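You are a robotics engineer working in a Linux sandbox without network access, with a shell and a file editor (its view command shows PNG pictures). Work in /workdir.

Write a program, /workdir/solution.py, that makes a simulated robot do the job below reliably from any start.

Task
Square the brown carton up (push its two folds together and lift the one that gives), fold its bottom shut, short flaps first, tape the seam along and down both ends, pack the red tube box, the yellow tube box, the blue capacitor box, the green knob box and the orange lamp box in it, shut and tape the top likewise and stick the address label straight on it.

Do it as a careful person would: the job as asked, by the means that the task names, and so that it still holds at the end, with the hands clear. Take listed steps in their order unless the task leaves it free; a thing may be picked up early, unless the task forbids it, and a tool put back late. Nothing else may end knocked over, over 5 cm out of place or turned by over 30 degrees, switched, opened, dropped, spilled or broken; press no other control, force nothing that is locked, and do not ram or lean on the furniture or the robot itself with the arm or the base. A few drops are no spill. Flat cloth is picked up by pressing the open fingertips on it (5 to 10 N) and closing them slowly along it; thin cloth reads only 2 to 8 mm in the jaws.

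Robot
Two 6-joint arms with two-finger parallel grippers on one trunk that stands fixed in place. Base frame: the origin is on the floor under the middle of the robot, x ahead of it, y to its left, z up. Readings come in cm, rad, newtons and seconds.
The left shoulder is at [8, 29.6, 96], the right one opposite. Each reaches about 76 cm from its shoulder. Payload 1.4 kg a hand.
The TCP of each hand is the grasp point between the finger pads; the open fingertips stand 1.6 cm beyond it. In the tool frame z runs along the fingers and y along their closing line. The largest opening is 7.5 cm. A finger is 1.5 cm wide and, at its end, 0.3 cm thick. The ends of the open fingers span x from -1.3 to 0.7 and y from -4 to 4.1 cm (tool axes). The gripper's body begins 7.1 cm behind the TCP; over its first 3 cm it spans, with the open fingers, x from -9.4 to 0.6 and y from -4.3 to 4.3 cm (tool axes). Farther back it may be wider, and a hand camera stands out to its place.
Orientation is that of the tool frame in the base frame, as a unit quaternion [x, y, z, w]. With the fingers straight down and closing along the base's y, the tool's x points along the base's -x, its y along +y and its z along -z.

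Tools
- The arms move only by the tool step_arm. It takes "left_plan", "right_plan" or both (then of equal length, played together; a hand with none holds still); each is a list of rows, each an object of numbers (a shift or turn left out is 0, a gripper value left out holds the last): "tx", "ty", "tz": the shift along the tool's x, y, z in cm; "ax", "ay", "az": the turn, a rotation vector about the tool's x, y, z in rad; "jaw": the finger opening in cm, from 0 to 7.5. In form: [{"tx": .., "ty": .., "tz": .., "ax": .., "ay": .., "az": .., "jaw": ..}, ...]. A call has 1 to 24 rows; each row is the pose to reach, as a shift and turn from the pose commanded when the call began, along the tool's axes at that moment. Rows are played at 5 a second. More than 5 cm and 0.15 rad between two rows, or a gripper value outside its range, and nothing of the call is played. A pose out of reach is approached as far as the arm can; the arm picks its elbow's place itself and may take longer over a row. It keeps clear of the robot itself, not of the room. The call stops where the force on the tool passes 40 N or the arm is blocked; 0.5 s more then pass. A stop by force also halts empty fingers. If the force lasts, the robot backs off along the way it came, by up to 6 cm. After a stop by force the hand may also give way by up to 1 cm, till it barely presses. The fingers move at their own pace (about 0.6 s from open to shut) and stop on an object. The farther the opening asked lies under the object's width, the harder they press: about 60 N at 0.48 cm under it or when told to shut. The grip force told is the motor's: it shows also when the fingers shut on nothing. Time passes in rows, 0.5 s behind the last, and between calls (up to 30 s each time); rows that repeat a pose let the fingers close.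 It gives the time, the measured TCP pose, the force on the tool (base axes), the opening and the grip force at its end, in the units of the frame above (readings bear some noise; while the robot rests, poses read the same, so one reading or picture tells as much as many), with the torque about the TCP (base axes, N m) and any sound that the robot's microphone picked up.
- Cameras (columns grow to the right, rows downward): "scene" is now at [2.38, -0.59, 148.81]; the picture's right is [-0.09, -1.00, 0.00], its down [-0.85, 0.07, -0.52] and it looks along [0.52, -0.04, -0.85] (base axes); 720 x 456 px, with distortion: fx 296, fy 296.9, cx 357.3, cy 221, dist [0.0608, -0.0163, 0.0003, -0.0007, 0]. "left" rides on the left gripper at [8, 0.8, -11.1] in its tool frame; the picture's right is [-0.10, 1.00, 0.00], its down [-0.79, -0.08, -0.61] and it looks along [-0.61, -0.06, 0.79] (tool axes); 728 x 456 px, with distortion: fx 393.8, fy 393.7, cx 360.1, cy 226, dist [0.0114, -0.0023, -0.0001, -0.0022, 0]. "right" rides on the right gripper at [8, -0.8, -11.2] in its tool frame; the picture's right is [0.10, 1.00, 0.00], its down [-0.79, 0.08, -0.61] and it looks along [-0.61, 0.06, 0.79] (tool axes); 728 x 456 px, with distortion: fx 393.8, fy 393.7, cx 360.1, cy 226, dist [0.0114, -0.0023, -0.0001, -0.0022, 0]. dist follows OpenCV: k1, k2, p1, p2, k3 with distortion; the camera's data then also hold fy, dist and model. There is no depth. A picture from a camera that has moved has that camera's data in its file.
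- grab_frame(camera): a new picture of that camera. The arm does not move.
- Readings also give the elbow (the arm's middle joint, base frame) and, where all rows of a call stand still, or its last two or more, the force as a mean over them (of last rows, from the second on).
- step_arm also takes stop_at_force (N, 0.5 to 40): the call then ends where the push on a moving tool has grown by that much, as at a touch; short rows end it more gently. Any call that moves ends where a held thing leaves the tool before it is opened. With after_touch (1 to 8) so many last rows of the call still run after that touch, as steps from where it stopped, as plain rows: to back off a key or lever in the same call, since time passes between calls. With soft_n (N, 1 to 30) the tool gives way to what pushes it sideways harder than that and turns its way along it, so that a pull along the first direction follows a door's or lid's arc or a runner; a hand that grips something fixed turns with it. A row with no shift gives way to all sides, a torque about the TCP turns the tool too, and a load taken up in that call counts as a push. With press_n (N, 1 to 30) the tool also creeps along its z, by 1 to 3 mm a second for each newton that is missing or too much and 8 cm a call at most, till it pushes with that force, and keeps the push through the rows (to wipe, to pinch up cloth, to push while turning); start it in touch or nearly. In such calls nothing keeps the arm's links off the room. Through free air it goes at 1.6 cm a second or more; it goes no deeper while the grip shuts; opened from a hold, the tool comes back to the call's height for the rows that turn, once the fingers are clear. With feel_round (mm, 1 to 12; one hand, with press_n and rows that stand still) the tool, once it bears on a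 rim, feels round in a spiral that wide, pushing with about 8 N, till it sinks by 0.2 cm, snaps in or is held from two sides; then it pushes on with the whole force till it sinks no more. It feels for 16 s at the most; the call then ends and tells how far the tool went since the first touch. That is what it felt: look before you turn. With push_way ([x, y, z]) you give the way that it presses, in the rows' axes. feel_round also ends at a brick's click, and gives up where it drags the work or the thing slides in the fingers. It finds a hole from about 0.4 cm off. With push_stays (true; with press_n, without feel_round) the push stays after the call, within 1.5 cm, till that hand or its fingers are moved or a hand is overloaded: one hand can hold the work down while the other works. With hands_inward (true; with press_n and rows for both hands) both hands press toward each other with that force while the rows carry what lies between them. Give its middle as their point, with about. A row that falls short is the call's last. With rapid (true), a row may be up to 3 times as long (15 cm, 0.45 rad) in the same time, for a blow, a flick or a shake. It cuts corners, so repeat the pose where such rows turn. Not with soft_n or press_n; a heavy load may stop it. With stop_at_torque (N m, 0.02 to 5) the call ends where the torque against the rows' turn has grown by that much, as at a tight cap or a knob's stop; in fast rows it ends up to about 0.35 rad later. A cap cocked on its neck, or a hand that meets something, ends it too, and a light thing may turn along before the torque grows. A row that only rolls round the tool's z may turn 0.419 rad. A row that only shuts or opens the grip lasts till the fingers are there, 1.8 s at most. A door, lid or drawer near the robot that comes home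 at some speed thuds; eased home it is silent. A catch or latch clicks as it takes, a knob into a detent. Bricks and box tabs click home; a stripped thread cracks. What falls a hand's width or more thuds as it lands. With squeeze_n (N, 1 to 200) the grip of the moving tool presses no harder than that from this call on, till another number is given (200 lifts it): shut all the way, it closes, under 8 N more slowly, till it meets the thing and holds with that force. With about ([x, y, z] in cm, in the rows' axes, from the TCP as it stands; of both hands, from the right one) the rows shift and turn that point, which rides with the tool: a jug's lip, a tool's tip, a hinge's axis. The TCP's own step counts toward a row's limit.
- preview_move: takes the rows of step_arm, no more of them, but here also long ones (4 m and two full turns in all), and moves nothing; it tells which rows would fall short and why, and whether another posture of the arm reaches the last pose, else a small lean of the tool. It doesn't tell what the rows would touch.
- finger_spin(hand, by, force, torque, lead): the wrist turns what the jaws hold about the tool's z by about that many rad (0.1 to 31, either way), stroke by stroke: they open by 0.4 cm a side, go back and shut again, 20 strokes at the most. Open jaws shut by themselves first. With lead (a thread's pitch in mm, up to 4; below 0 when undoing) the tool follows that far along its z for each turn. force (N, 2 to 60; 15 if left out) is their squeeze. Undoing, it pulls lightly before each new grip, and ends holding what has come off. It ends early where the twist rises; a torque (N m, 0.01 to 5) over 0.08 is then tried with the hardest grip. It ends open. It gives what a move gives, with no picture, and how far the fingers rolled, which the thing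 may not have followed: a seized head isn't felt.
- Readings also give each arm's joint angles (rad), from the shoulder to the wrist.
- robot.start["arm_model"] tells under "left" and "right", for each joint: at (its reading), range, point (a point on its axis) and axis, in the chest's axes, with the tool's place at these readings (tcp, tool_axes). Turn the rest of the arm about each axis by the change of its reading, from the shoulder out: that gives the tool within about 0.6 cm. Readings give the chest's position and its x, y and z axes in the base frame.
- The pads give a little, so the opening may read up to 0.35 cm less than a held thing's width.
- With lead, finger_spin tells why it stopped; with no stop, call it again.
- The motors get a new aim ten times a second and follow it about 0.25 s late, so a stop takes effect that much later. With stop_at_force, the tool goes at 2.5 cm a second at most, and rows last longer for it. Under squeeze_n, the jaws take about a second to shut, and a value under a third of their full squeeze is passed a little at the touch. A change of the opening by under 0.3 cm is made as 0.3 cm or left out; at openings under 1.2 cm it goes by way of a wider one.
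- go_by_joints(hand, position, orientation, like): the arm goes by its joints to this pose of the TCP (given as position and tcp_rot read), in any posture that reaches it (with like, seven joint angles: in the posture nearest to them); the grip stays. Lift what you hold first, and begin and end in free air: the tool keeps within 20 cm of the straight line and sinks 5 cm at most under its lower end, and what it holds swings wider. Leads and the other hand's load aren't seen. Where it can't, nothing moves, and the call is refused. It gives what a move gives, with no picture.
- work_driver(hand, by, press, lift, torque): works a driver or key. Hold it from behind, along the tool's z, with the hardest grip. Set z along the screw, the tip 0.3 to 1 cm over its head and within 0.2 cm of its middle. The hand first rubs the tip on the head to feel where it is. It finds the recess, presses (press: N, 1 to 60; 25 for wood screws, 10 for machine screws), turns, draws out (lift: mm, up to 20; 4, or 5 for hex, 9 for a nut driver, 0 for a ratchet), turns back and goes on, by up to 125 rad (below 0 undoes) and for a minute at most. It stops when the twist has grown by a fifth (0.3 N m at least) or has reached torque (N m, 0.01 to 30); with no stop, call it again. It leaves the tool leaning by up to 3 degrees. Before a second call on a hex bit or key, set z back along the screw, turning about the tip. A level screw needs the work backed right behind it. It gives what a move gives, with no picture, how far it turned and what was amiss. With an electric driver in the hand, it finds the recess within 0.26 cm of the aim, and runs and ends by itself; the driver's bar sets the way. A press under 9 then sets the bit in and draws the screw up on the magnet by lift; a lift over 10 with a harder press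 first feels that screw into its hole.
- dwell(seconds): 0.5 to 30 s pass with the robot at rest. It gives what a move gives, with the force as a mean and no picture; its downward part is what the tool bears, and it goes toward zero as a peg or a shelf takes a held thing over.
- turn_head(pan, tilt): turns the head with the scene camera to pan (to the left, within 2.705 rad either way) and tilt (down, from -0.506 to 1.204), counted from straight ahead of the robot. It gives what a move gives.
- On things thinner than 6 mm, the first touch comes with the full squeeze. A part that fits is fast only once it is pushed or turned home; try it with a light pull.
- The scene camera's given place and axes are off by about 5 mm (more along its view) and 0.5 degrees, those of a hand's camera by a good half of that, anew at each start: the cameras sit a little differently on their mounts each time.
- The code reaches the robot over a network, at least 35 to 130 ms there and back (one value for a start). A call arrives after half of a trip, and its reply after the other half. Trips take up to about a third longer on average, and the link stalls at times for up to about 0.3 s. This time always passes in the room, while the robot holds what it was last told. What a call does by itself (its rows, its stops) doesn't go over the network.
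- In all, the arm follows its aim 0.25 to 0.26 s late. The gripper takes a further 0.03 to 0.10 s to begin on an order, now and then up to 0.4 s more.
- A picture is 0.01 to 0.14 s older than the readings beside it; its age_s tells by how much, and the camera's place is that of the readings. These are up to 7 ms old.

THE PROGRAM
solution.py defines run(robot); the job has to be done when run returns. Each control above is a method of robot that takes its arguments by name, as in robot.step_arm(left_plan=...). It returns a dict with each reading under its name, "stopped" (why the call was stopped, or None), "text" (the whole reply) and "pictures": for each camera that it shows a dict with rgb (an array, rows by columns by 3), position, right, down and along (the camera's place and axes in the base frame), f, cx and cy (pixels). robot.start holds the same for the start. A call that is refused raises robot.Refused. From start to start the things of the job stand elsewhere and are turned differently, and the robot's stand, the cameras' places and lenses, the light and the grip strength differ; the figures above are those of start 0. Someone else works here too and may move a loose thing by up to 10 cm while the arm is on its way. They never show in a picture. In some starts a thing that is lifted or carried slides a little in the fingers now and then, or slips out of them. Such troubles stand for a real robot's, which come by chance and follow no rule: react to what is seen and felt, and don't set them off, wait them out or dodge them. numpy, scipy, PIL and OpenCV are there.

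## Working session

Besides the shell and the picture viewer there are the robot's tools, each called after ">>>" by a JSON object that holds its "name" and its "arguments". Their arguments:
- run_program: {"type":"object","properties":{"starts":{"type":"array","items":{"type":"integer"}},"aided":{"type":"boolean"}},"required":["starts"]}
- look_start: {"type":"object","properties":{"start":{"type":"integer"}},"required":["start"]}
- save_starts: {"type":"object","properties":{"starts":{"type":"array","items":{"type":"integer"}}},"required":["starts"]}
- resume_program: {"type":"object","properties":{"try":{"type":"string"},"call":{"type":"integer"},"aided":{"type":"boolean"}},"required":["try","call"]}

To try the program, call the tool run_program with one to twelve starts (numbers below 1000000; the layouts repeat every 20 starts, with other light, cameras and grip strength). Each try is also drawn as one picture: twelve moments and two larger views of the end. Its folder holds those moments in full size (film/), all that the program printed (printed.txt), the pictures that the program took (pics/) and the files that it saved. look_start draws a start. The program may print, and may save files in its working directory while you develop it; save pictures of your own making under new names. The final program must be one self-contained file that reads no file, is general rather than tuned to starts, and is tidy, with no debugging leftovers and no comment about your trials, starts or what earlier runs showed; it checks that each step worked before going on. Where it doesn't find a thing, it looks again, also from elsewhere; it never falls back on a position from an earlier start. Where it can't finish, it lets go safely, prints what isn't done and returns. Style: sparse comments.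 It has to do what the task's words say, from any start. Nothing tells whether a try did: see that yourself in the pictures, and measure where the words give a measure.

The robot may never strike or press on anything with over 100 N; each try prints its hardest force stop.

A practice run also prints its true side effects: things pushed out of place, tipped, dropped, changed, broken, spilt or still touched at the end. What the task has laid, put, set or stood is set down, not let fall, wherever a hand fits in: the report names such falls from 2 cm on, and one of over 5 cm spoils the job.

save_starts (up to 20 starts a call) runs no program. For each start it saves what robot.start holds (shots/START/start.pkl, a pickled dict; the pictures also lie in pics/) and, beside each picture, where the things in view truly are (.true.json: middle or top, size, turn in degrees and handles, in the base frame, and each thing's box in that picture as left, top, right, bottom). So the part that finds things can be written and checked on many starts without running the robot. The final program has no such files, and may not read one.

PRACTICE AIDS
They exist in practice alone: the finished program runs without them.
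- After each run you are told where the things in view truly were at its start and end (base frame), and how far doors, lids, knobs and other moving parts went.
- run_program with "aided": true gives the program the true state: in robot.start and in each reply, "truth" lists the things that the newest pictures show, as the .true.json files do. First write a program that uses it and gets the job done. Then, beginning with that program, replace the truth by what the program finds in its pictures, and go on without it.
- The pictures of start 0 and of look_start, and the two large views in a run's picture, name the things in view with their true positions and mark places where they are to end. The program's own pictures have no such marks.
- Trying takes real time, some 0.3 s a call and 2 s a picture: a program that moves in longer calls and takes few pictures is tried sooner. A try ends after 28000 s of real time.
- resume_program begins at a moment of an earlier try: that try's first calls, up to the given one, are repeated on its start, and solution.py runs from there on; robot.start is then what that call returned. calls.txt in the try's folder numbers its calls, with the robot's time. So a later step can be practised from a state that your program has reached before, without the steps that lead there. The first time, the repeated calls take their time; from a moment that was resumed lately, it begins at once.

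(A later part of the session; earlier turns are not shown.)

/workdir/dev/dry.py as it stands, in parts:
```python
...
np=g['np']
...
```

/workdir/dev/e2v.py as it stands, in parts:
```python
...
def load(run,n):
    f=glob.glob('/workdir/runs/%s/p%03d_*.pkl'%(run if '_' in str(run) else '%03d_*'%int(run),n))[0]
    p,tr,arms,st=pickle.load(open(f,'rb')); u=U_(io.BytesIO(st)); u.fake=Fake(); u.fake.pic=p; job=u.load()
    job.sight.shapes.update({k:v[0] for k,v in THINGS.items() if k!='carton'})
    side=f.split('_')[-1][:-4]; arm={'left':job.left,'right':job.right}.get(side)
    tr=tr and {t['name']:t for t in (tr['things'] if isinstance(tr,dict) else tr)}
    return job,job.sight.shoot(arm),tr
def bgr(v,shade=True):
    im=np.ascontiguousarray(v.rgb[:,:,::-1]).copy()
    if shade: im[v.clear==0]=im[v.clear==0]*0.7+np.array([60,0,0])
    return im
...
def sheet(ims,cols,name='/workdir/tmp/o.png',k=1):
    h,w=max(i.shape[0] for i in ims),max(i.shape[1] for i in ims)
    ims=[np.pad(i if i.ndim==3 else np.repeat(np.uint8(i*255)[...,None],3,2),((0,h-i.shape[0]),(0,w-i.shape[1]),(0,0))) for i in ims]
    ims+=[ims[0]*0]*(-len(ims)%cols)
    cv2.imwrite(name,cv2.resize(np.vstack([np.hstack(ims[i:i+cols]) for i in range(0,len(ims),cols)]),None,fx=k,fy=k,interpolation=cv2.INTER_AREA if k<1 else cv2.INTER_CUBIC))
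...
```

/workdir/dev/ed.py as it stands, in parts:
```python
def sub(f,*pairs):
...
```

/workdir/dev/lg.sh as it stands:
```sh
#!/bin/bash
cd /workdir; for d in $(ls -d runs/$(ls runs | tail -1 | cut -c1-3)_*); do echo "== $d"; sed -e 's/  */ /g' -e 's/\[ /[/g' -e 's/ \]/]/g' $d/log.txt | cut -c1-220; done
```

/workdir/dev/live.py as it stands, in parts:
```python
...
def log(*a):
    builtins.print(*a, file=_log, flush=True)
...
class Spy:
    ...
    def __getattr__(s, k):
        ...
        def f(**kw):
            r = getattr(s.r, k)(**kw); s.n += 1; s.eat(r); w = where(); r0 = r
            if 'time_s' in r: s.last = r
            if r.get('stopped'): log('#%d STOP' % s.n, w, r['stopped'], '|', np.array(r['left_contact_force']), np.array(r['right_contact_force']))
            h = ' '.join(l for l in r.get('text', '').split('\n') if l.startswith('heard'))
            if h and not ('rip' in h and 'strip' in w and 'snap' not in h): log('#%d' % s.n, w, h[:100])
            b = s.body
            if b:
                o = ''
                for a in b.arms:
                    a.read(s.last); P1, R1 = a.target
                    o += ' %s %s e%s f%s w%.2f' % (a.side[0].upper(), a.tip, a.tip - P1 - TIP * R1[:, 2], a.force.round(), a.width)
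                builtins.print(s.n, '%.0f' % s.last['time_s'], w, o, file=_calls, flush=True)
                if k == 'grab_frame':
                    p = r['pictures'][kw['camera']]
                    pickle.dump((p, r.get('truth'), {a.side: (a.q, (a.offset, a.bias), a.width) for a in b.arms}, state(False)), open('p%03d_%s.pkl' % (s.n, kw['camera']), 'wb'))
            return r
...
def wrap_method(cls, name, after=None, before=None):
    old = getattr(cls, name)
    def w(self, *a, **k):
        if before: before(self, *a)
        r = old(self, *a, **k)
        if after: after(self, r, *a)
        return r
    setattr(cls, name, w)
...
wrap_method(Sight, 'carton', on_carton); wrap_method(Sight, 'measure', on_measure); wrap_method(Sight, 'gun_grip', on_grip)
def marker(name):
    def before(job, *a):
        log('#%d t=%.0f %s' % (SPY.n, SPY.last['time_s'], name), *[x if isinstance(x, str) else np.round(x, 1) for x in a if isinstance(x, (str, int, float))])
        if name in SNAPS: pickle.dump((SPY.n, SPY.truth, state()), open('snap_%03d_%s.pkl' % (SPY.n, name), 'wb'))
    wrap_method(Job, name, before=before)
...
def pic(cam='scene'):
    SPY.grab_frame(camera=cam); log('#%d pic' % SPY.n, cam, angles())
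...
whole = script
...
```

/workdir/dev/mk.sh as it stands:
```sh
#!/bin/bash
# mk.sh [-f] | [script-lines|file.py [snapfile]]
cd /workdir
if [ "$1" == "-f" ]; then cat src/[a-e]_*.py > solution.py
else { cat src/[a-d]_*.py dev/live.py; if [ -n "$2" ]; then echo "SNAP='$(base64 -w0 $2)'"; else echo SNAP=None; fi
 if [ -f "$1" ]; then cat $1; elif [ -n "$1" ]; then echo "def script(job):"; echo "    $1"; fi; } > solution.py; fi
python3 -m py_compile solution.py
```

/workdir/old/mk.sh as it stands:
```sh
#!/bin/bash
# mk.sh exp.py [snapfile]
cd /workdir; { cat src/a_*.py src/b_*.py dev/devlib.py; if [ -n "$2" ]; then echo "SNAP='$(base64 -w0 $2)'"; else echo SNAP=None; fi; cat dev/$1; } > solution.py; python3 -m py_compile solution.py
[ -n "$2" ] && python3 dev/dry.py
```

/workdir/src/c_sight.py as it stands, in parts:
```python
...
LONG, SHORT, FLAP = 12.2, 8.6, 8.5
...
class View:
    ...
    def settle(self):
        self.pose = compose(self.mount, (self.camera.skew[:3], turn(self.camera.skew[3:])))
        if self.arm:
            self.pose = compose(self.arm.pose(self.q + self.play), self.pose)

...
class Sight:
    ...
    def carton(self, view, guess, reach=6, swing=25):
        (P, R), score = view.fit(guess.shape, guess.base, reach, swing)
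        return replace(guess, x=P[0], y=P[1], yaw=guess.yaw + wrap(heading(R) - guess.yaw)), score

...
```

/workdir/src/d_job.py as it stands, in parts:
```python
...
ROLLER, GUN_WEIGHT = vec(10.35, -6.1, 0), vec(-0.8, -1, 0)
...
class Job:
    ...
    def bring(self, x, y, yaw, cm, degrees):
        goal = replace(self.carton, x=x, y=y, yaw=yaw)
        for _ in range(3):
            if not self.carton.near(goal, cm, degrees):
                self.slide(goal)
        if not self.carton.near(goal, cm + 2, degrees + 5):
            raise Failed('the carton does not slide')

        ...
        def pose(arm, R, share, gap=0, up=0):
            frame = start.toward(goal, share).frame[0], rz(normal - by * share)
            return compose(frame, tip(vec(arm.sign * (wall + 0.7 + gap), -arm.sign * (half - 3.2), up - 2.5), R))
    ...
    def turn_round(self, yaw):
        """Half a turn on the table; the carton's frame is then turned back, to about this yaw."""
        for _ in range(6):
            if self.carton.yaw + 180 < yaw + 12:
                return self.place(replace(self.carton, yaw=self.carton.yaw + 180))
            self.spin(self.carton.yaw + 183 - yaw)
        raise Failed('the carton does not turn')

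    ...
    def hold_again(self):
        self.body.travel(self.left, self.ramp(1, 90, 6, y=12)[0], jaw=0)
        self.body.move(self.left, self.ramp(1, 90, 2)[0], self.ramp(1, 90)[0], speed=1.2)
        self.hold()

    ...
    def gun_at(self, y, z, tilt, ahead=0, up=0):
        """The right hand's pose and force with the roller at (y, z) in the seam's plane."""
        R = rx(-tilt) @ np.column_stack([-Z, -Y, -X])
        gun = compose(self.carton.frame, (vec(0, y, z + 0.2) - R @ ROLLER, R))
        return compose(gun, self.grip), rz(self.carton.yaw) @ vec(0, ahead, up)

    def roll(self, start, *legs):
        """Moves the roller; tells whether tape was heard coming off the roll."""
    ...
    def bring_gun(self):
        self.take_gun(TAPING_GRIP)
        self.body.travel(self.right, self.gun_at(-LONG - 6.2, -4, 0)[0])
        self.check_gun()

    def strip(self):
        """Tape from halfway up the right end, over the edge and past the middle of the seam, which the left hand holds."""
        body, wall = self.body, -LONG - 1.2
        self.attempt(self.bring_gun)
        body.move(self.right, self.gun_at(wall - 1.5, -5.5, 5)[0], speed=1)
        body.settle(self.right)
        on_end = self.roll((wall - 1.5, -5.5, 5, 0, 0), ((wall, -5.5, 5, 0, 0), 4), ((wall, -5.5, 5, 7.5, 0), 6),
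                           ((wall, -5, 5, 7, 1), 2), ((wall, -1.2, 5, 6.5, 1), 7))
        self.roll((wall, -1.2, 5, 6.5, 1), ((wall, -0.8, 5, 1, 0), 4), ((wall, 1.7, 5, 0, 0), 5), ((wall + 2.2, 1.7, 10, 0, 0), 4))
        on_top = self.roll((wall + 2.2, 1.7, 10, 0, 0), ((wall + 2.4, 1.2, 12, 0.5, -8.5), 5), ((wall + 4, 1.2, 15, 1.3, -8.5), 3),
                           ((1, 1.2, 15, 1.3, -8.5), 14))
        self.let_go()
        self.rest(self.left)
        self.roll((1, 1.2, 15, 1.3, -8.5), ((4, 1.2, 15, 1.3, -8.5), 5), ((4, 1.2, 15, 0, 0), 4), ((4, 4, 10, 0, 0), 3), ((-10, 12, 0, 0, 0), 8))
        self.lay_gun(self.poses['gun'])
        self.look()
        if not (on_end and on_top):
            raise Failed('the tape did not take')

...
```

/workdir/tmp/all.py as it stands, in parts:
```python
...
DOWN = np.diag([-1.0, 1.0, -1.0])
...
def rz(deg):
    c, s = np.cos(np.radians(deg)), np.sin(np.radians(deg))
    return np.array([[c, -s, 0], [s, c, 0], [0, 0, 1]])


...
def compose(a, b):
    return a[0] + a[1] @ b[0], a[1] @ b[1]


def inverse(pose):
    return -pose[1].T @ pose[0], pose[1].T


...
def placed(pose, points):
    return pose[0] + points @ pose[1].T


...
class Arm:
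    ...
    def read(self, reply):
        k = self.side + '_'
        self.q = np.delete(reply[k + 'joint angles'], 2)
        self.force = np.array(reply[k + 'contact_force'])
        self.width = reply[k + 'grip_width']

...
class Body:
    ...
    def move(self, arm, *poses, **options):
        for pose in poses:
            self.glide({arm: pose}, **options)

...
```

View /workdir/tmp/o.png

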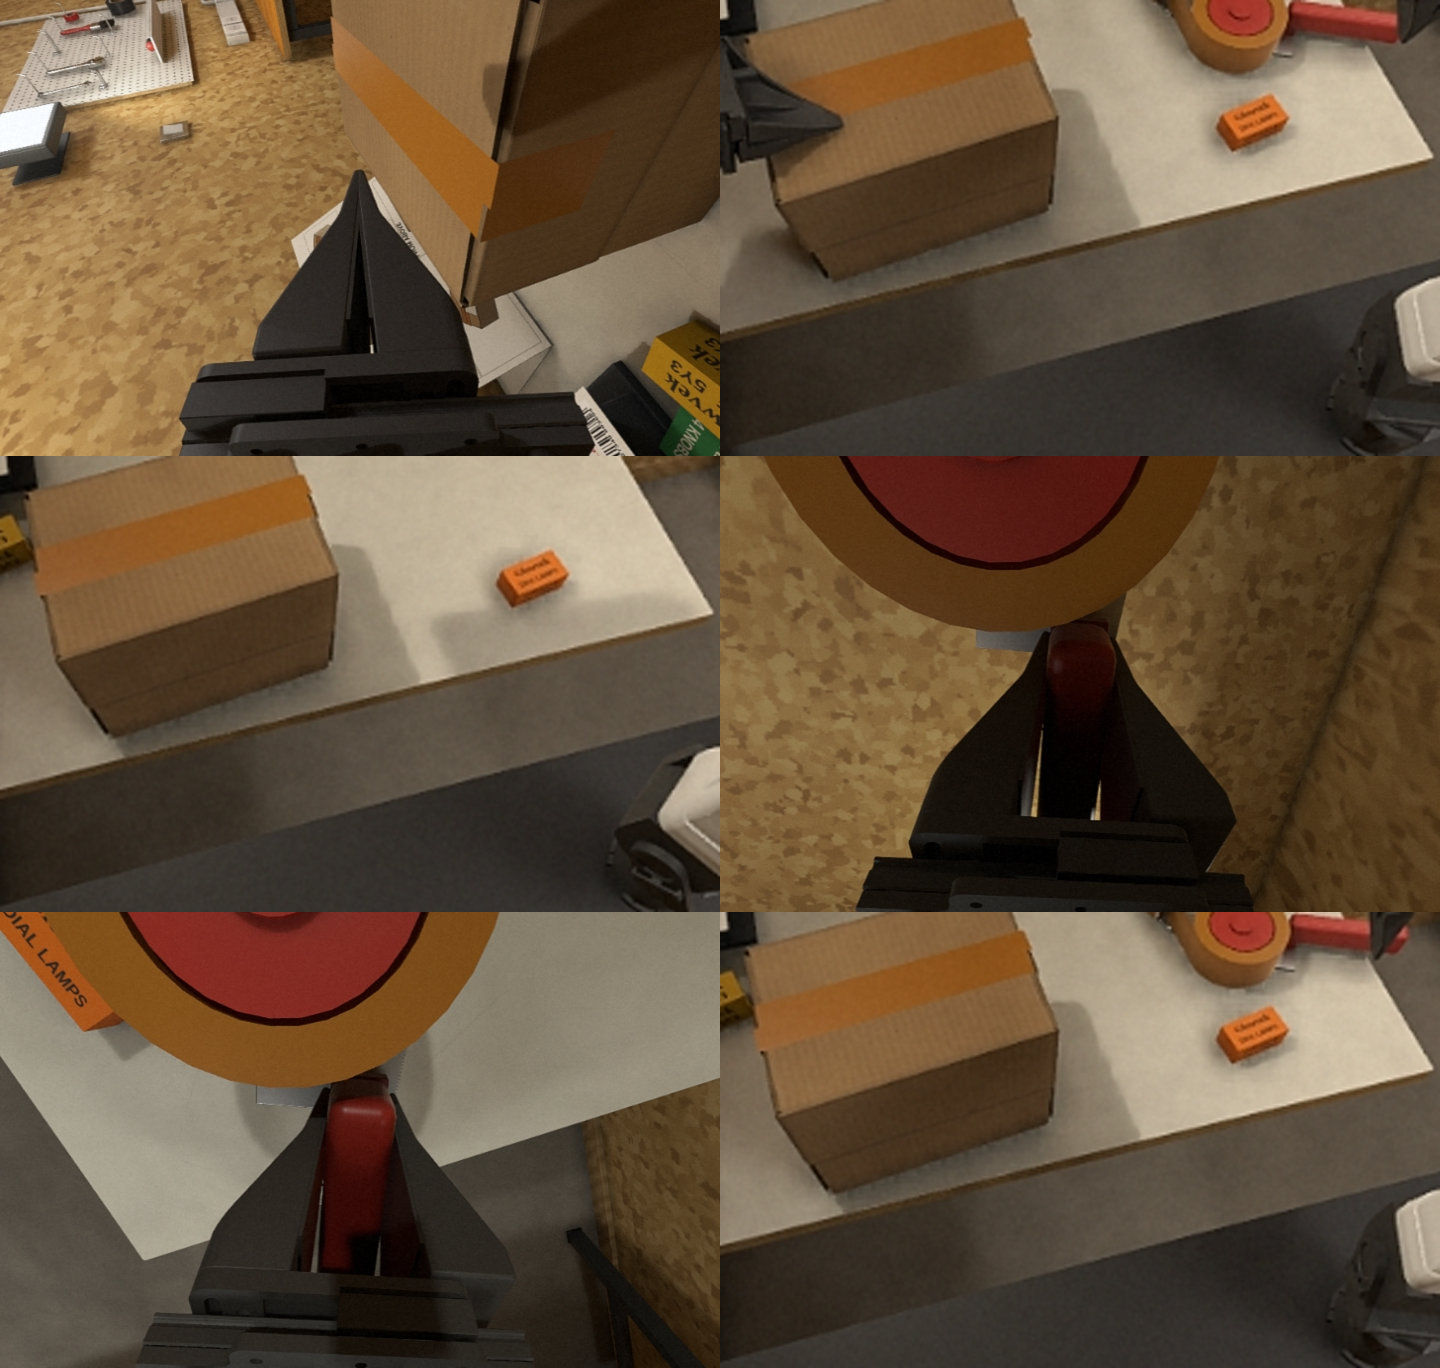

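```bash
cd /workdir && cat dev/ed.py && python3 - <<'E'
exec(open('dev/ed.py').read())
sub('d',("""        self.roll((wall, -1.2, 5, 6.5, 1), ((wall, -0.8, 5, 1, 0), 4), ((wall, 1.7, 5, 0, 0), 5), ((wall + 2.2, 1.7, 10, 0, 0), 4))
        on_top = self.roll((wall + 2.2, 1.7, 10, 0, 0), ((wall + 2.4, 1.2, 12, 0.5, -8.5), 5), ((wall + 4, 1.2, 15, 1.3, -8.5), 3),
                           ((1, 1.2, 15, 1.3, -8.5), 14))
""","""        self.roll((wall, -1.2, 5, 6.5, 1), ((wall, -0.8, 5, 1, 0), 4), ((wall, 2.8, 5, 0, 1), 6), ((wall + 3.6, 2.4, 10, 1.3, 0), 6))
        on_top = self.roll((wall + 3.6, 2.4, 10, 1.3, 0), ((wall + 3.8, 1.2, 12, 1.3, -1), 2), ((wall + 4, 1.2, 12, 1.3, -8.5), 4),
                           ((1, 1.2, 15, 1.3, -8.5), 16))
"""))
s=open('dev/live.py').read()
s=s.replace("""            if h and not ('rip' in h and 'strip' in w and 'snap' not in h): log('#%d' % s.n, w, h[:100])
""","""            if h and 'roll' not in w: log('#%d' % s.n, w, h[:100])
""")
s=s.replace("def marker(name):","""def on_roll(job, r, start, *legs):
    P = placed(inverse(job.carton.frame), compose(compose(job.right.pose(), inverse(job.grip)), (ROLLER, DOWN))[0]) - 0.2 * Z
    log('#%d   roller' % SPY.n, P, 'aim', np.array(legs[-1][0][:2]), 'f', (job.right.force @ rz(job.carton.yaw)).round(), job.body.heard.replace('heard: ', ' '))
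wrap_method(Job, 'roll', on_roll)
def marker(name):""")
open('dev/live.py','w').write(s)
E
cat > dev/x2.py <<'E'
def script(job):
    job.strip()
    job.turn_round(0); job.bring(*job.bench, 0, 3, 6); job.hold_again(); pic('left'); job.strip()
    whole(job, 5)
E
dev/mk.sh dev/x2.py runs/064_start3/snap_262_strip.pkl
```

```text
def sub(f,*pairs):
    f='/workdir/src/'+{'a':'a_geom','b':'b_arm','c':'c_sight','d':'d_job','e':'e_run'}[f]+'.py'; s=open(f).read()
    for p in pairs:
        if len(p)==3:
            a=s.index(p[0]); b=s.index(p[1],a); s=s[:a]+p[2]+s[b:]
        else:
            assert s.count(p[0])==1,(s.count(p[0]),p[0]); s=s.replace(*p)
    open(f,'w').write(s)
```

>>> {"name": "resume_program", "arguments": {"try": "064_start3", "call": 262, "aided": true}}

```text
start 3: the program ran to its end; ended at 1192 s after 173 calls; force stops 0; side effects: none; picture: runs/065_start3/film.png
truly, at the start (base frame, cm): brown carton middle [41.1, 4.6, 74.2], turned -90.0 degrees; red tube box middle [44.5, 25.8, 76.0], turned 160.0 degrees; brown carton inside top [36.6, 4.6, 82.8], turned -90.0 degrees; yellow tube box middle [54.7, 22.9, 76.0], turned 2.0 degrees; blue capacitor box middle [40.0, 39.2, 75.5], turned -111.0 degrees; green knob box middle [54.8, 40.3, 75.6], turned 112.0 degrees; orange lamp box middle [41.2, -28.0, 75.5], turned 177.0 degrees; address label middle [65.6, 25.6, 81.5], turned -108.0 degrees; brown carton left bottom flap middle [32.1, 8.1, 74.9], turned to 0.0 degrees (shut 90.0, open 0.0); brown carton left wall middle [41.1, 8.1, 74.9], turned to 2.0 degrees (shut 90.0, open 0.0); brown carton front bottom flap middle [31.7, 4.6, 74.2], turned to 0.0 degrees (shut 90.0, open 0.0); brown carton right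 bottom flap middle [31.9, -15.9, 74.5], turned to -0.0 degrees (shut 90.0, open 0.0); red tape gun middle [53.4, -38.3, 76.9], turned 10.0 degrees; brown carton right wall middle [40.9, -16.0, 74.5], turned to 2.0 degrees (shut 90.0, open 0.0); brown carton back bottom flap middle [31.6, -12.4, 75.2], turned to 0.0 degrees (shut 90.0, open 0.0); brown carton left top flap middle [50.1, 8.0, 74.9], turned to 0.0 degrees (shut 90.0, open 0.0)
truly, at the end (base frame, cm): brown carton middle [49.0, -0.4, 74.2], turned 91.0 degrees; red tube box middle [52.2, 46.7, 76.0], turned -179.0 degrees; yellow tube box middle [54.8, 23.2, 76.0], turned 2.0 degrees; blue capacitor box middle [43.5, 47.9, 75.5], turned 1.0 degrees; green knob box middle [34.4, 47.7, 75.6], turned 180.0 degrees; orange lamp box middle [35.9, -46.1, 75.5], turned 90.0 degrees; address label middle [65.6, 25.6, 81.5], turned -108.0 degrees; brown carton right top flap middle [39.9, 11.9, 82.8], turned to 1.4 degrees (shut 90.0, open 0.0); brown carton left top flap middle [40.2, -12.2, 82.9], turned to 1.4 degrees (shut 90.0, open 0.0); brown carton back top flap middle [39.6, 0.2, 91.5], turned to 0.2 degrees (shut 90.0, open 0.0); brown carton right wall middle [48.9, 12.1, 82.9], turned to 87.8 degrees (shut 90.0, open 0.0); brown carton back wall middle [49.0, 0.3, 91.5], turned to 92.2 degrees (shut 90.0, open 0.0); brown carton right bottom flap middle [53.6, 7.9, 83.0], turned to 89.9 degrees (shut 90.0, open 0.0)
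truly, parts that move: brown carton left bottom flap turns from 90 (shut) to 0 (open) degrees: 0 at the start, 0 to 118.7 on the way, 89.9 at the end; brown carton left wall turns from 90 (shut) to 0 (open) degrees: 2 at the start, 2 to 135 on the way, 87.8 at the end; brown carton front bottom flap turns from 90 (shut) to 0 (open) degrees: 0 at the start, 0 to 90.3 on the way, 90.1 at the end; brown carton right bottom flap turns from 90 (shut) to 0 (open) degrees: -0 at the start, -0 to 118.5 on the way, 89.9 at the end; brown carton right wall turns from 90 (shut) to 0 (open) degrees: 2 at the start, 2 to 135 on the way, 87.8 at the end; brown carton back bottom flap turns from 90 (shut) to 0 (open) degrees: 0 at the start, 0 to 90.3 on the way, 90.2 at the end; brown carton left top flap turns from 90 (shut) to 0 (open) degrees: 0 at the start, 0 to 6.1 on the way, 1.4 at the end; brown carton back wall turns from 90 (shut) to 0 (open) degrees: 178 at the start, 45 to 178 on the way, 92.2 at the end
Trying again: the carton has not turned over
Trying again: the carton has not turned over
Stopped: the carton has not turned over
```

```bash
cd /workdir; dev/lg.sh
```

```text
== runs/065_start3
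#262 t=667 strip
#268 gun right [56.5 -43.5 53.7] 0.52 err [0. -0.7 0. -1.3] tilt 0
#278 grip [-7.6 -2.8 -0.4] turn [0. -0.6 0.] 1.00 err [-0.7 0.1 0.] [-12.5 -2.8 0.1] w 2.18
#282 roller [0.6 -13. -0.7] aim [-13.4 -1.2] f [1. -7. -10.] rip, rip
#283 roller [0.6 -8. 2.8] aim [-9.8 2.4] f [-5. -3. -8.] 
#284 roller [0.5 2. 1.7] aim [1. 1.2] f [-3. -5. 2.] snap, rip, rip, rip, rip
#289 roller [0.5 -10.3 11.8] aim [-10 12] f [-5. 1. -11.] rip, snap
#292 grip [-7.5 -2.8 -0.4] turn [0. -2.2 0.] 1.00 err [-0.6 -0.1 0.1] [-12.6 -2.6 -0.5] w 2.18
#303 carton inverted 0 [39.6 -2.8 20.2] moved [0.1 -0.2 -1.4] 0.78 err [0.5 -0.2 -1.8] z 92.1 tilt 90 bbf=90 bw=92 fbf=90 lbf=90 lw=88 rbf=90 rw=88
#303 t=768 turn_round 0
#303 t=768 spin 203.2
#313 carton inverted 0 [40.3 -1. -21.5] moved [0.1 -0. 5.5] 0.89 err [-0.1 -0.4 -0.5] z 92.1 tilt 90 bbf=90 bw=92 fbf=90 lbf=90 lw=88 rbf=90 rtf=-0 rw=88
#313 t=799 spin 161.5
#323 carton inverted 0 [40.2 -0.7 -22.4] moved [-0.1 0.1 4.6] 0.90 err [-0.1 -0.4 -0.4] z 92.1 tilt 90 bbf=90 bw=92 fbf=90 lbf=90 lw=88 rbf=90 rtf=-0 rw=88
#323 t=832 spin 160.6
#334 carton inverted 0 [40.8 0.2 -115.7] moved [0.3 0.2 1.3] 0.72 err [-0.5 0.3 0.3] z 92.1 tilt 90 bbf=90 bw=92 fbf=90 lbf=90 lw=88 rbf=90 rw=88
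#334 t=874 spin 67.3
#343 carton inverted 0 [39.9 0.2 -174.9] moved [-0.6 0.2 8.1] 0.87 err [0.1 0.5 0.1] z 92.1 tilt 90 bbf=90 bw=92 fbf=90 lbf=90 lw=88 rbf=90 rtf=-0 rw=88
#348 pic left bbf=90 btf=0 bw=92 fbf=90 lbf=90 rbf=90 rtf=-0 rw=88
#348 t=918 strip
#354 gun right [57. -44. 52.3] 0.51 err [-0.1 -0.9 0. -0.7] tilt 0
#364 grip [-7.8 -2.8 -0.4] turn [0. 0.7 0.] 1.00 err [-0.5 0.1 0.2] [-12.6 -2.9 0.1] w 2.18
#368 roller [0.7 -13. -0.7] aim [-13.4 -1.2] f [1. -7. -11.] rip, rip
#369 roller [0.5 -8.3 2.3] aim [-9.8 2.4] f [-4. -6. -9.] 
#370 roller [0.3 2. 1.7] aim [1. 1.2] f [-3. -7. 1.] snap, rip, rip, rip
#375 roller [0.5 -10.1 12.5] aim [-10 12] f [-1. 0. -8.] rip, snap
#379 grip [-7.7 -2.8 -0.4] turn [0. -3.8 -0.] 1.00 err [-0.6 -0.2 0.2] [-12.5 -2.7 -0.5] w 2.18
#390 carton inverted 0 [40. 0.2 5.] moved [0.1 -0.1 -0.1] 0.86 err [0. 0.5 -1.] z 92.1 tilt 90 bbf=90 bw=92 fbf=90 lbf=90 lw=88 rbf=90 rtf=-0 rw=88
#390 t=1021 stand_upright
#390 t=1021 tumble lying 0 -90
#405 carton lying 0 [41.2 -0.4 1.8] moved [0.2 -0.4 1.8] 0.42 err [0.2 0. 0.1] z 91.5 tilt 180 fbf=90 ftf=1 lbf=90 ltf=1 lw=88 rbf=90 rtf=-0 rw=88
#405 carton inverted 0 [44.7 0.1 1.6] moved [4.7 -0.1 -3.4] 0.77 err [8.2 0.6 -0.4] z 82.9 tilt 180 fbf=90 ftf=1 lbf=90 ltf=1 lw=88 rbf=90 rtf=-0 rw=88
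#405 carton lying 0 [41.2 -0.4 1.7] moved [0. 0. -0.1] 0.42 err [0.2 0. -0.] z 91.5 tilt 180 fbf=90 ftf=1 lbf=90 ltf=1 lw=88 rbf=90 rtf=-0 rw=88
#406 carton inverted 0 [44.7 0.1 1.7] moved [4.7 -0.1 -3.3] 0.78 err [8.2 0.6 -0.3] z 82.9 tilt 180 fbf=90 ftf=1 lbf=90 ltf=1 lw=88 rbf=90 rtf=-0 rw=88
#406 PRINT Trying again: the carton has not turned over
#406 t=1078 recover
#406 t=1078 tumble lying 0 -90
#419 carton lying 0 [42.4 0.4 0.4] moved [1.4 0.4 0.4] 0.53 err [5.5 0.4 0.4] z 79.2 tilt 90 ftf=1 ltf=1 lw=88 rtf=1 rw=88
#419 carton inverted 0 [45.7 0.1 1.] moved [1. 0. -0.7] 0.82 err [0.2 -0. -0.] z 79.2 tilt 90 ftf=1 ltf=1 lw=88 rtf=1 rw=88
#419 carton lying 0 [42.4 0.4 0.5] moved [0. 0. 0.1] 0.53 err [5.5 0.4 0.5] z 79.2 tilt 90 ftf=1 ltf=1 lw=88 rtf=1 rw=88
#420 carton inverted 0 [45.7 0.1 0.9] moved [1. 0. -0.8] 0.82 err [0.2 -0. -0.1] z 79.2 tilt 90 ftf=1 ltf=1 lw=88 rtf=1 rw=88
#420 PRINT Trying again: the carton has not turned over
#420 t=1134 recover
#420 t=1134 tumble lying 0 -90
#433 carton lying 0 [40.9 0.1 1.3] moved [-0.1 0.1 1.3] 0.46 err [-8.1 0.5 0.7] z 74.2 tilt 0 btf=0 bw=92 ltf=1 rbf=90 rtf=1 rw=88
#433 carton inverted 0 [44.4 -0.2 1.1] moved [-1.4 -0.3 0.2] 0.64 err [4. 0.4 0.1] z 74.2 tilt 0 btf=0 bw=92 ltf=1 rbf=90 rtf=1 rw=88
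#433 carton lying 0 [40.8 0.1 1.5] moved [-0. 0. 0.2] 0.46 err [-8.2 0.5 0.9] z 74.2 tilt 0 btf=0 bw=92 ltf=1 rbf=90 rtf=1 rw=88
#434 carton inverted 0 [44.4 -0.1 1.3] moved [-1.4 -0.2 0.4] 0.65 err [4. 0.5 0.3] z 74.2 tilt 0 btf=0 bw=92 ltf=1 rbf=90 rtf=1 rw=88
#434 PRINT Stopped: the carton has not turned over
script:1762 | script:1751 | stand_upright:1188 | tumble:1182
#435 pic scene btf=0 bw=92 ltf=1 rbf=90 rtf=1 rw=88
END #435 t=1191 real 623
```

```bash
cd /workdir && python3 - <<'E'
exec(open('dev/e2v.py').read())
ims=[]
for n in (303,348,390,405,419,433):
    j,v,t=load('065_start3',n); im=bgr(v,False)
    if not v.arm: im=cv2.resize(im[150:340,210:510],(720,456),interpolation=cv2.INTER_CUBIC)
    ims.append(im)
sheet(ims,2)
E
```

```text
(no output)
```

View /workdir/tmp/o.png

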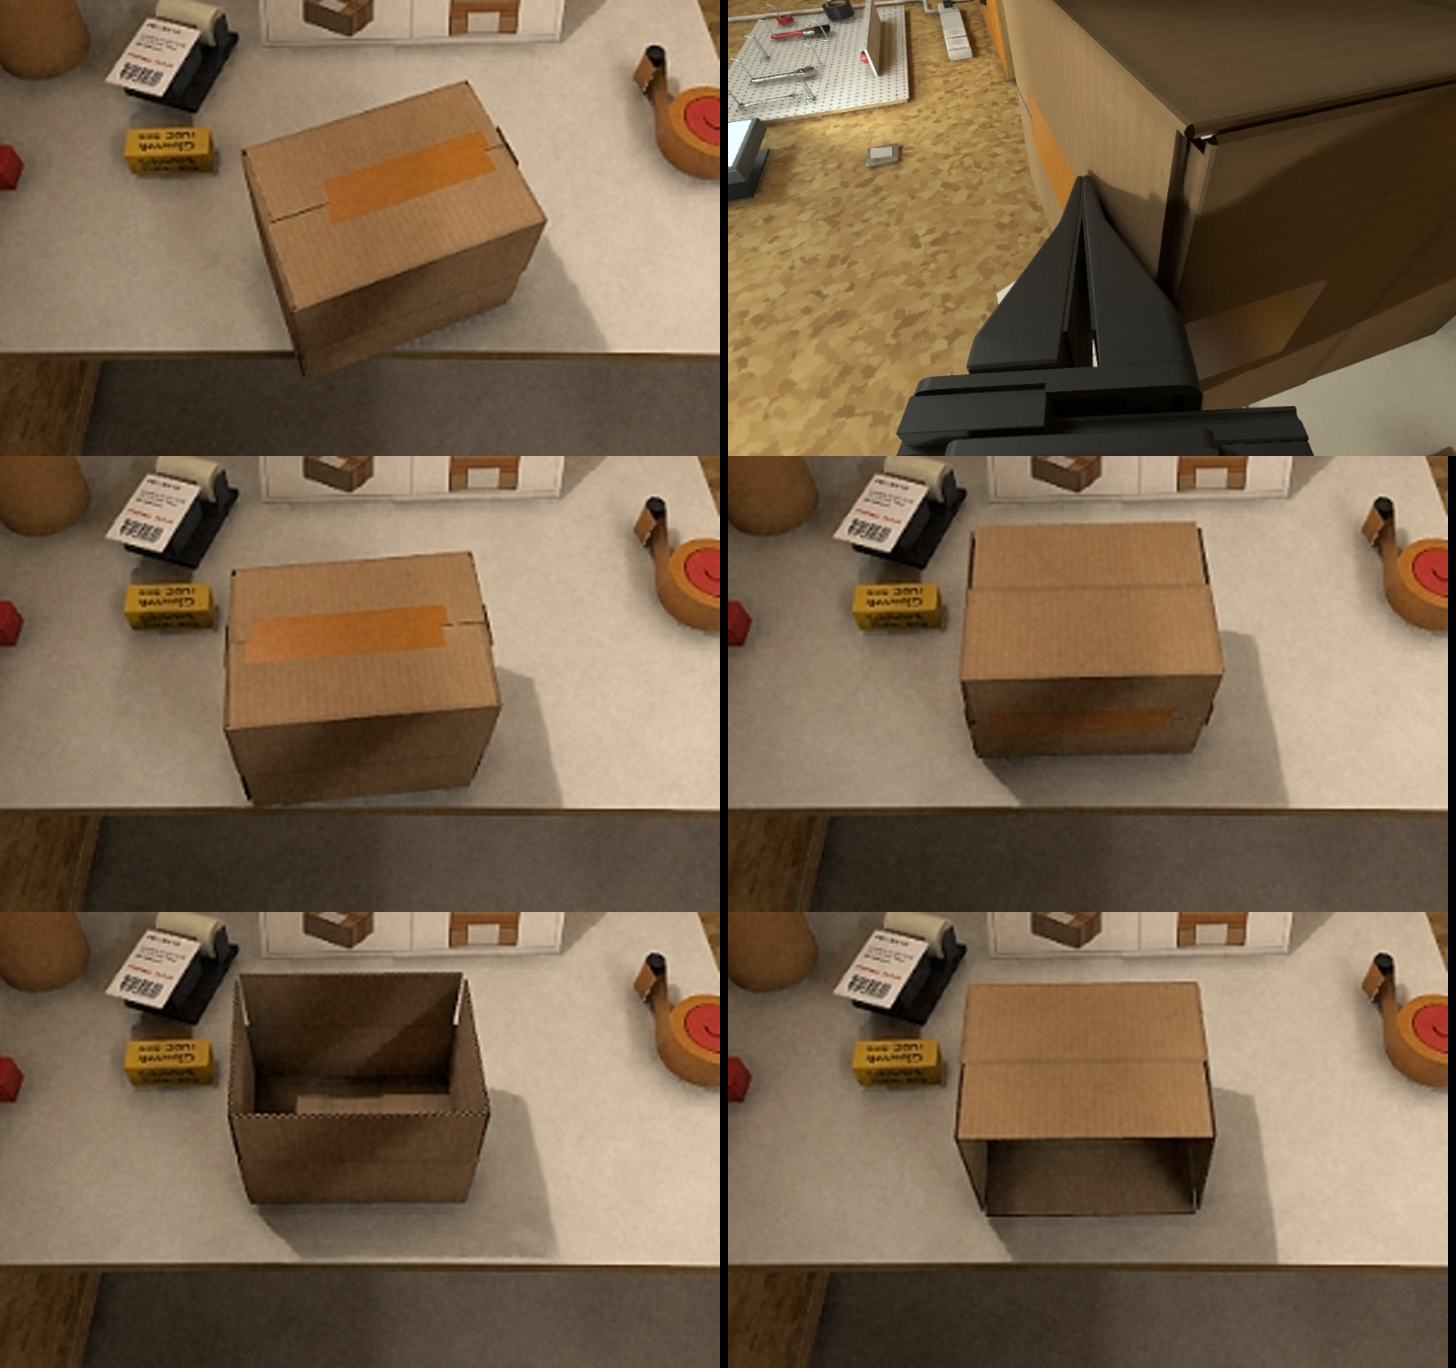

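```bash
cd /workdir && cat > dev/x2.py <<'E'
def script(job):
    body, wall = job.body, -LONG - 1.2
    job.bring_gun()
    def go(now, *legs):
        for p, n in legs:
            job.roll(now, (p, n)); now = p
        return now
    for ztop, zup, y in ((-1.2, 2.2, -10.6), (-1.2, 2.2, -9.6), (-1.2, 2.2, -8.6), (-1.2, 3.5, -10.6), (-2.5, 2.2, -10.6), (-0.5, 2.2, -9.6)):
        log('VARIANT', ztop, zup, y)
        body.move(job.right, job.gun_at(wall - 1.5, -5.5, 5)[0], speed=1); body.settle(job.right)
        job.roll((wall - 1.5, -5.5, 5, 0, 0), ((wall, -5.5, 5, 0, 0), 4), ((wall, -5.5, 5, 7.5, 0), 6), ((wall, -5, 5, 7, 1), 2), ((wall, ztop, 5, 6.5, 1), 7))
        now = (wall, ztop, 5, 6.5, 1)
        job.roll(now, ((wall, ztop + 0.4, 5, 1, 0), 4), ((wall, zup, 5, 0, 0), 5))
        now = go((wall, zup, 5, 0, 0), ((y, zup, 10, 0, 0), 5), ((y, 1.2, 10, 0, -2), 3), ((y, 1.2, 10, 0, -8.5), 4), ((y + 1.5, 1.2, 12, 1.3, -8.5), 3), ((-6, 1.2, 15, 1.3, -8.5), 3))
        job.roll(now, ((-6, 1.2, 15, 0, 0), 4), ((-6, 4, 10, 0, 0), 3))
        go((-6, 4, 10, 0, 0), ((-10, 6, 5, 0, 0), 3), ((-14, 8, 0, 0, 0), 3), ((-18.4, 8, 0, 0, 0), 3))
        body.move(job.right, job.gun_at(-18.4, -4, 0)[0])
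    pic()
E
dev/mk.sh dev/x2.py runs/064_start3/snap_262_strip.pkl
```

```text
(no output)
```

>>> {"name": "resume_program", "arguments": {"try": "064_start3", "call": 262, "aided": true}}

```text
start 3: the program ran to its end; ended at 850 s after 107 calls; force stops 0; side effects: order carton front bottom is still touched; order gun is still touched; order carton back bottom is still touched; picture: runs/066_start3/film.png
truly, at the start (base frame, cm): brown carton middle [41.1, 4.6, 74.2], turned -90.0 degrees; red tube box middle [44.5, 25.8, 76.0], turned 160.0 degrees; brown carton inside top [36.6, 4.6, 82.8], turned -90.0 degrees; yellow tube box middle [54.7, 22.9, 76.0], turned 2.0 degrees; blue capacitor box middle [40.0, 39.2, 75.5], turned -111.0 degrees; green knob box middle [54.8, 40.3, 75.6], turned 112.0 degrees; orange lamp box middle [41.2, -28.0, 75.5], turned 177.0 degrees; address label middle [65.6, 25.6, 81.5], turned -108.0 degrees; brown carton left bottom flap middle [32.1, 8.1, 74.9], turned to 0.0 degrees (shut 90.0, open 0.0); brown carton left wall middle [41.1, 8.1, 74.9], turned to 2.0 degrees (shut 90.0, open 0.0); brown carton front bottom flap middle [31.7, 4.6, 74.2], turned to 0.0 degrees (shut 90.0, open 0.0); brown carton right bottom flap middle [31.9, -15.9, 74.5], turned to -0.0 degrees (shut 90.0, open 0.0); red tape gun middle [53.4, -38.3, 76.9], turned 10.0 degrees; brown carton right wall middle [40.9, -16.0, 74.5], turned to 2.0 degrees (shut 90.0, open 0.0); brown carton back bottom flap middle [31.6, -12.4, 75.2], turned to 0.0 degrees (shut 90.0, open 0.0); brown carton left top flap middle [50.1, 8.0, 74.9], turned to 0.0 degrees (shut 90.0, open 0.0)
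truly, at the end (base frame, cm): brown carton middle [31.0, -5.8, 87.6], turned -68.0 degrees; red tube box middle [52.2, 46.7, 76.0], turned -179.0 degrees; brown carton inside top [39.0, -2.6, 92.1], turned -68.0 degrees; yellow tube box middle [54.8, 23.2, 76.0], turned 2.0 degrees; blue capacitor box middle [43.5, 47.9, 75.5], turned 1.0 degrees; green knob box middle [34.4, 47.7, 75.6], turned 180.0 degrees; orange lamp box middle [35.9, -46.1, 75.5], turned 90.0 degrees; address label middle [65.6, 25.6, 81.5], turned -108.0 degrees; brown carton left bottom flap middle [36.0, 4.4, 92.3], turned to 90.0 degrees (shut 90.0, open 0.0); red tape gun middle [47.5, -24.2, 102.0], turned 77.0 degrees; brown carton left wall middle [34.6, 8.4, 87.6], turned to 87.8 degrees (shut 90.0, open 0.0); brown carton front bottom flap middle [35.0, -4.2, 92.7], turned to 90.3 degrees (shut 90.0, open 0.0); brown carton back bottom flap middle [43.3, -1.5, 92.7], turned to 90.3 degrees (shut 90.0, open 0.0); brown carton back wall middle [47.3, 0.1, 87.7], turned to 92.2 degrees (shut 90.0, open 0.0); brown carton left top flap middle [34.6, 8.4, 78.6], turned to 0.7 degrees (shut 90.0, open 0.0); brown carton right bottom flap middle [42.2, -10.1, 92.3], turned to 90.0 degrees (shut 90.0, open 0.0)
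truly, parts that move: brown carton left bottom flap turns from 90 (shut) to 0 (open) degrees: 0 at the start, 0 to 90 on the way, 90 at the end; brown carton left wall turns from 90 (shut) to 0 (open) degrees: 2 at the start, 2 to 87.8 on the way, 87.8 at the end; brown carton front bottom flap turns from 90 (shut) to 0 (open) degrees: 0 at the start, 0 to 90.3 on the way, 90.3 at the end; brown carton right bottom flap turns from 90 (shut) to 0 (open) degrees: -0 at the start, -0 to 90 on the way, 90 at the end; brown carton right wall turns from 90 (shut) to 0 (open) degrees: 2 at the start, 2 to 2 on the way, 2 at the end; brown carton back bottom flap turns from 90 (shut) to 0 (open) degrees: 0 at the start, 0 to 90.3 on the way, 90.3 at the end; brown carton left top flap turns from 90 (shut) to 0 (open) degrees: 0 at the start, 0 to 0.8 on the way, 0.7 at the end; brown carton back wall turns from 90 (shut) to 0 (open) degrees: 92.2 at the start, 92.2 to 92.2 on the way, 92.2 at the end
Done.
```

```bash
cd /workdir; dev/lg.sh
```

```text
== runs/066_start3
#268 gun right [56.5 -43.5 53.9] 0.52 err [0.1 -0.7 0. -1.1] tilt 0
#278 grip [-7.7 -2.8 -0.4] turn [0. 0.7 0.] 1.00 err [-0.6 0. -0.] [-12.5 -2.9 0.3] w 2.18
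VARIANT -1.2 2.2 -10.6
#282 roller [0.6 -13. -0.8] aim [-13.4 -1.2] f [2. -7. -10.] rip, rip
#283 roller [0.4 -13.3 1.8] aim [-13.4 2.2] f [-6. 1. -8.] 
#284 roller [0.4 -10.8 2.1] aim [-10.6 2.2] f [-6. -3. -9.] 
#285 roller [0.4 -10.9 2.] aim [-10.6 1.2] f [5. -1. 3.] 
#286 roller [0.2 -11. 1.7] aim [-10.6 1.2] f [4. 0. 6.] rip
#287 roller [0.7 -8.9 1.5] aim [-9.1 1.2] f [-4. -4. 2.] 
#288 roller [0.8 -5.1 1.6] aim [-6. 1.2] f [-4. -3. 3.] 
#289 roller [0.3 -5.4 4.4] aim [-6 4] f [1. 2. -8.] 
#290 roller [0.4 -10. 6.1] aim [-10 6] f [-1. 1. -9.] 
#291 roller [0.4 -14. 7.6] aim [-14 8] f [-6. 1. -11.] 
#292 roller [0.1 -18.4 7.3] aim [-18.4 8.] f [-5. 3. -12.] 
#293 heard: snap
VARIANT -1.2 2.2 -9.6
#297 roller [0.4 -13.1 -0.9] aim [-13.4 -1.2] f [0. -7. -10.] rip, rip
#298 roller [0.1 -13.3 1.7] aim [-13.4 2.2] f [-5. -2. -9.] 
#299 roller [0.1 -10. 2.] aim [-9.6 2.2] f [-6. -2. -8.] rip
#300 roller [0.2 -10.2 1.9] aim [-9.6 1.2] f [4. 0. 4.] 
#301 roller [0.1 -10.3 1.6] aim [-9.6 1.2] f [5. -1. 7.] 
#302 roller [0.6 -8.4 1.5] aim [-8.1 1.2] f [-3. -3. 3.] 
#303 roller [0.8 -5.8 1.5] aim [-6. 1.2] f [-4. -5. 3.] 
#304 roller [0.3 -5.6 4.1] aim [-6 4] f [0. 1. -9.] 
#305 roller [0.2 -10.1 6.2] aim [-10 6] f [0. -1. -8.] 
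#306 roller [0.1 -14.2 7.4] aim [-14 8] f [-5. 2. -10.] 
#307 roller [-0. -18.6 7.2] aim [-18.4 8.] f [-6. 3. -11.] snap
VARIANT -1.2 2.2 -8.6
#312 roller [0.5 -13.1 -0.9] aim [-13.4 -1.2] f [1. -6. -10.] rip, rip
#313 roller [0.3 -13.3 1.6] aim [-13.4 2.2] f [-6. -0. -10.] 
#314 roller [0.2 -8.7 2.] aim [-8.6 2.2] f [-6. -3. -7.] 
#315 roller [0.3 -9. 2.] aim [-8.6 1.2] f [5. -1. 3.] 
#316 roller [0.2 -9. 1.5] aim [-8.6 1.2] f [3. 0. 7.] rip
#317 roller [0.7 -7.2 1.5] aim [-7.1 1.2] f [-4. -3. 3.] 
#318 roller [0.8 -5.5 1.6] aim [-6. 1.2] f [-4. -4. 3.] 
#319 roller [0.4 -5.6 4.3] aim [-6 4] f [-0. 1. -9.] 
#320 roller [0.5 -10. 6.4] aim [-10 6] f [1. 1. -8.] 
#321 roller [0.4 -14. 7.6] aim [-14 8] f [-5. 1. -11.] 
#322 roller [0.1 -18.3 7.5] aim [-18.4 8.] f [-6. 2. -12.] snap
VARIANT -1.2 3.5 -10.6
#327 roller [0.6 -13. -0.9] aim [-13.4 -1.2] f [1. -7. -11.] rip, rip
#328 roller [0.6 -13.2 3.4] aim [-13.4 3.5] f [-5. -1. -10.] 
#329 roller [-0.2 -10.4 2.8] aim [-10.6 3.5] f [-5. -3. -9.] 
#330 roller [0.2 -10.7 1.9] aim [-10.6 1.2] f [5. -0. 3.] rip
#331 roller [0.1 -10.8 1.6] aim [-10.6 1.2] f [4. 1. 7.] 
#332 roller [0.5 -9.2 1.6] aim [-9.1 1.2] f [-4. -3. 3.] 
#333 roller [0.9 -5.7 1.5] aim [-6. 1.2] f [-3. -4. 2.] 
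#334 roller [0.2 -5.6 4.4] aim [-6 4] f [0. 2. -9.] 
#335 roller [0.3 -10. 6.1] aim [-10 6] f [1. 1. -10.] 
#336 roller [0.3 -14.2 7.5] aim [-14 8] f [-6. 1. -10.] 
#337 roller [0.2 -18.5 7.4] aim [-18.4 8.] f [-5. 3. -12.] snap
VARIANT -2.5 2.2 -10.6
#342 roller [0.5 -13. -1.8] aim [-13.4 -2.5] f [1. -9. -10.] rip
#343 roller [0.5 -13.2 2.5] aim [-13.4 2.2] f [-5. -0. -10.] 
#344 roller [-0. -10.4 2.] aim [-10.6 2.2] f [-5. -2. -8.] 
#345 roller [-0. -10.8 1.9] aim [-10.6 1.2] f [5. -1. 2.] rip
#346 roller [-0.1 -10.7 1.6] aim [-10.6 1.2] f [3. -1. 6.] 
#347 roller [0.5 -8.9 1.5] aim [-9.1 1.2] f [-4. -3. 2.] rip
#348 roller [0.5 -5.4 1.5] aim [-6. 1.2] f [-3. -3. 1.] 
#349 roller [0.6 -5.5 5.] aim [-6 4] f [-0. 1. -9.] 
#350 roller [0.5 -10. 6.9] aim [-10 6] f [1. 0. -8.] 
#351 roller [0.3 -14.1 8.3] aim [-14 8] f [-5. 2. -11.] snap
#352 roller [-0. -18.5 7.8] aim [-18.4 8.] f [-5. 2. -11.] 
VARIANT -0.5 2.2 -9.6
#357 roller [0.5 -13. -0.3] aim [-13.4 -0.5] f [1. -7. -10.] rip
#358 roller [0.2 -13.3 1.8] aim [-13.4 2.2] f [-6. 0. -9.] 
#359 roller [0.1 -9.5 1.9] aim [-9.6 2.2] f [-5. -2. -8.] 
#360 roller [0.3 -9.8 1.9] aim [-9.6 1.2] f [4. 0. 3.] 
#361 roller [0.1 -9.8 1.6] aim [-9.6 1.2] f [4. 1. 8.] rip
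#362 roller [0.5 -8.3 1.5] aim [-8.1 1.2] f [-3. -4. 4.] rip
#363 roller [0.7 -5.9 1.5] aim [-6. 1.2] f [-4. -4. 2.] 
#364 roller [0.5 -5.7 4.4] aim [-6 4] f [1. 1. -8.] 
#365 roller [0.2 -10.1 6.2] aim [-10 6] f [-0. 1. -10.] 
#366 roller [0.3 -14.2 7.6] aim [-14 8] f [-6. 2. -10.] 
#367 roller [0.1 -18.7 7.5] aim [-18.4 8.] f [-5. 3. -10.] snap
#369 pic scene bbf=90 bw=92 fbf=90 lbf=90 ltf=1 lw=88 rbf=90
#369 PRINT Done.
END #369 t=850 real 402
```

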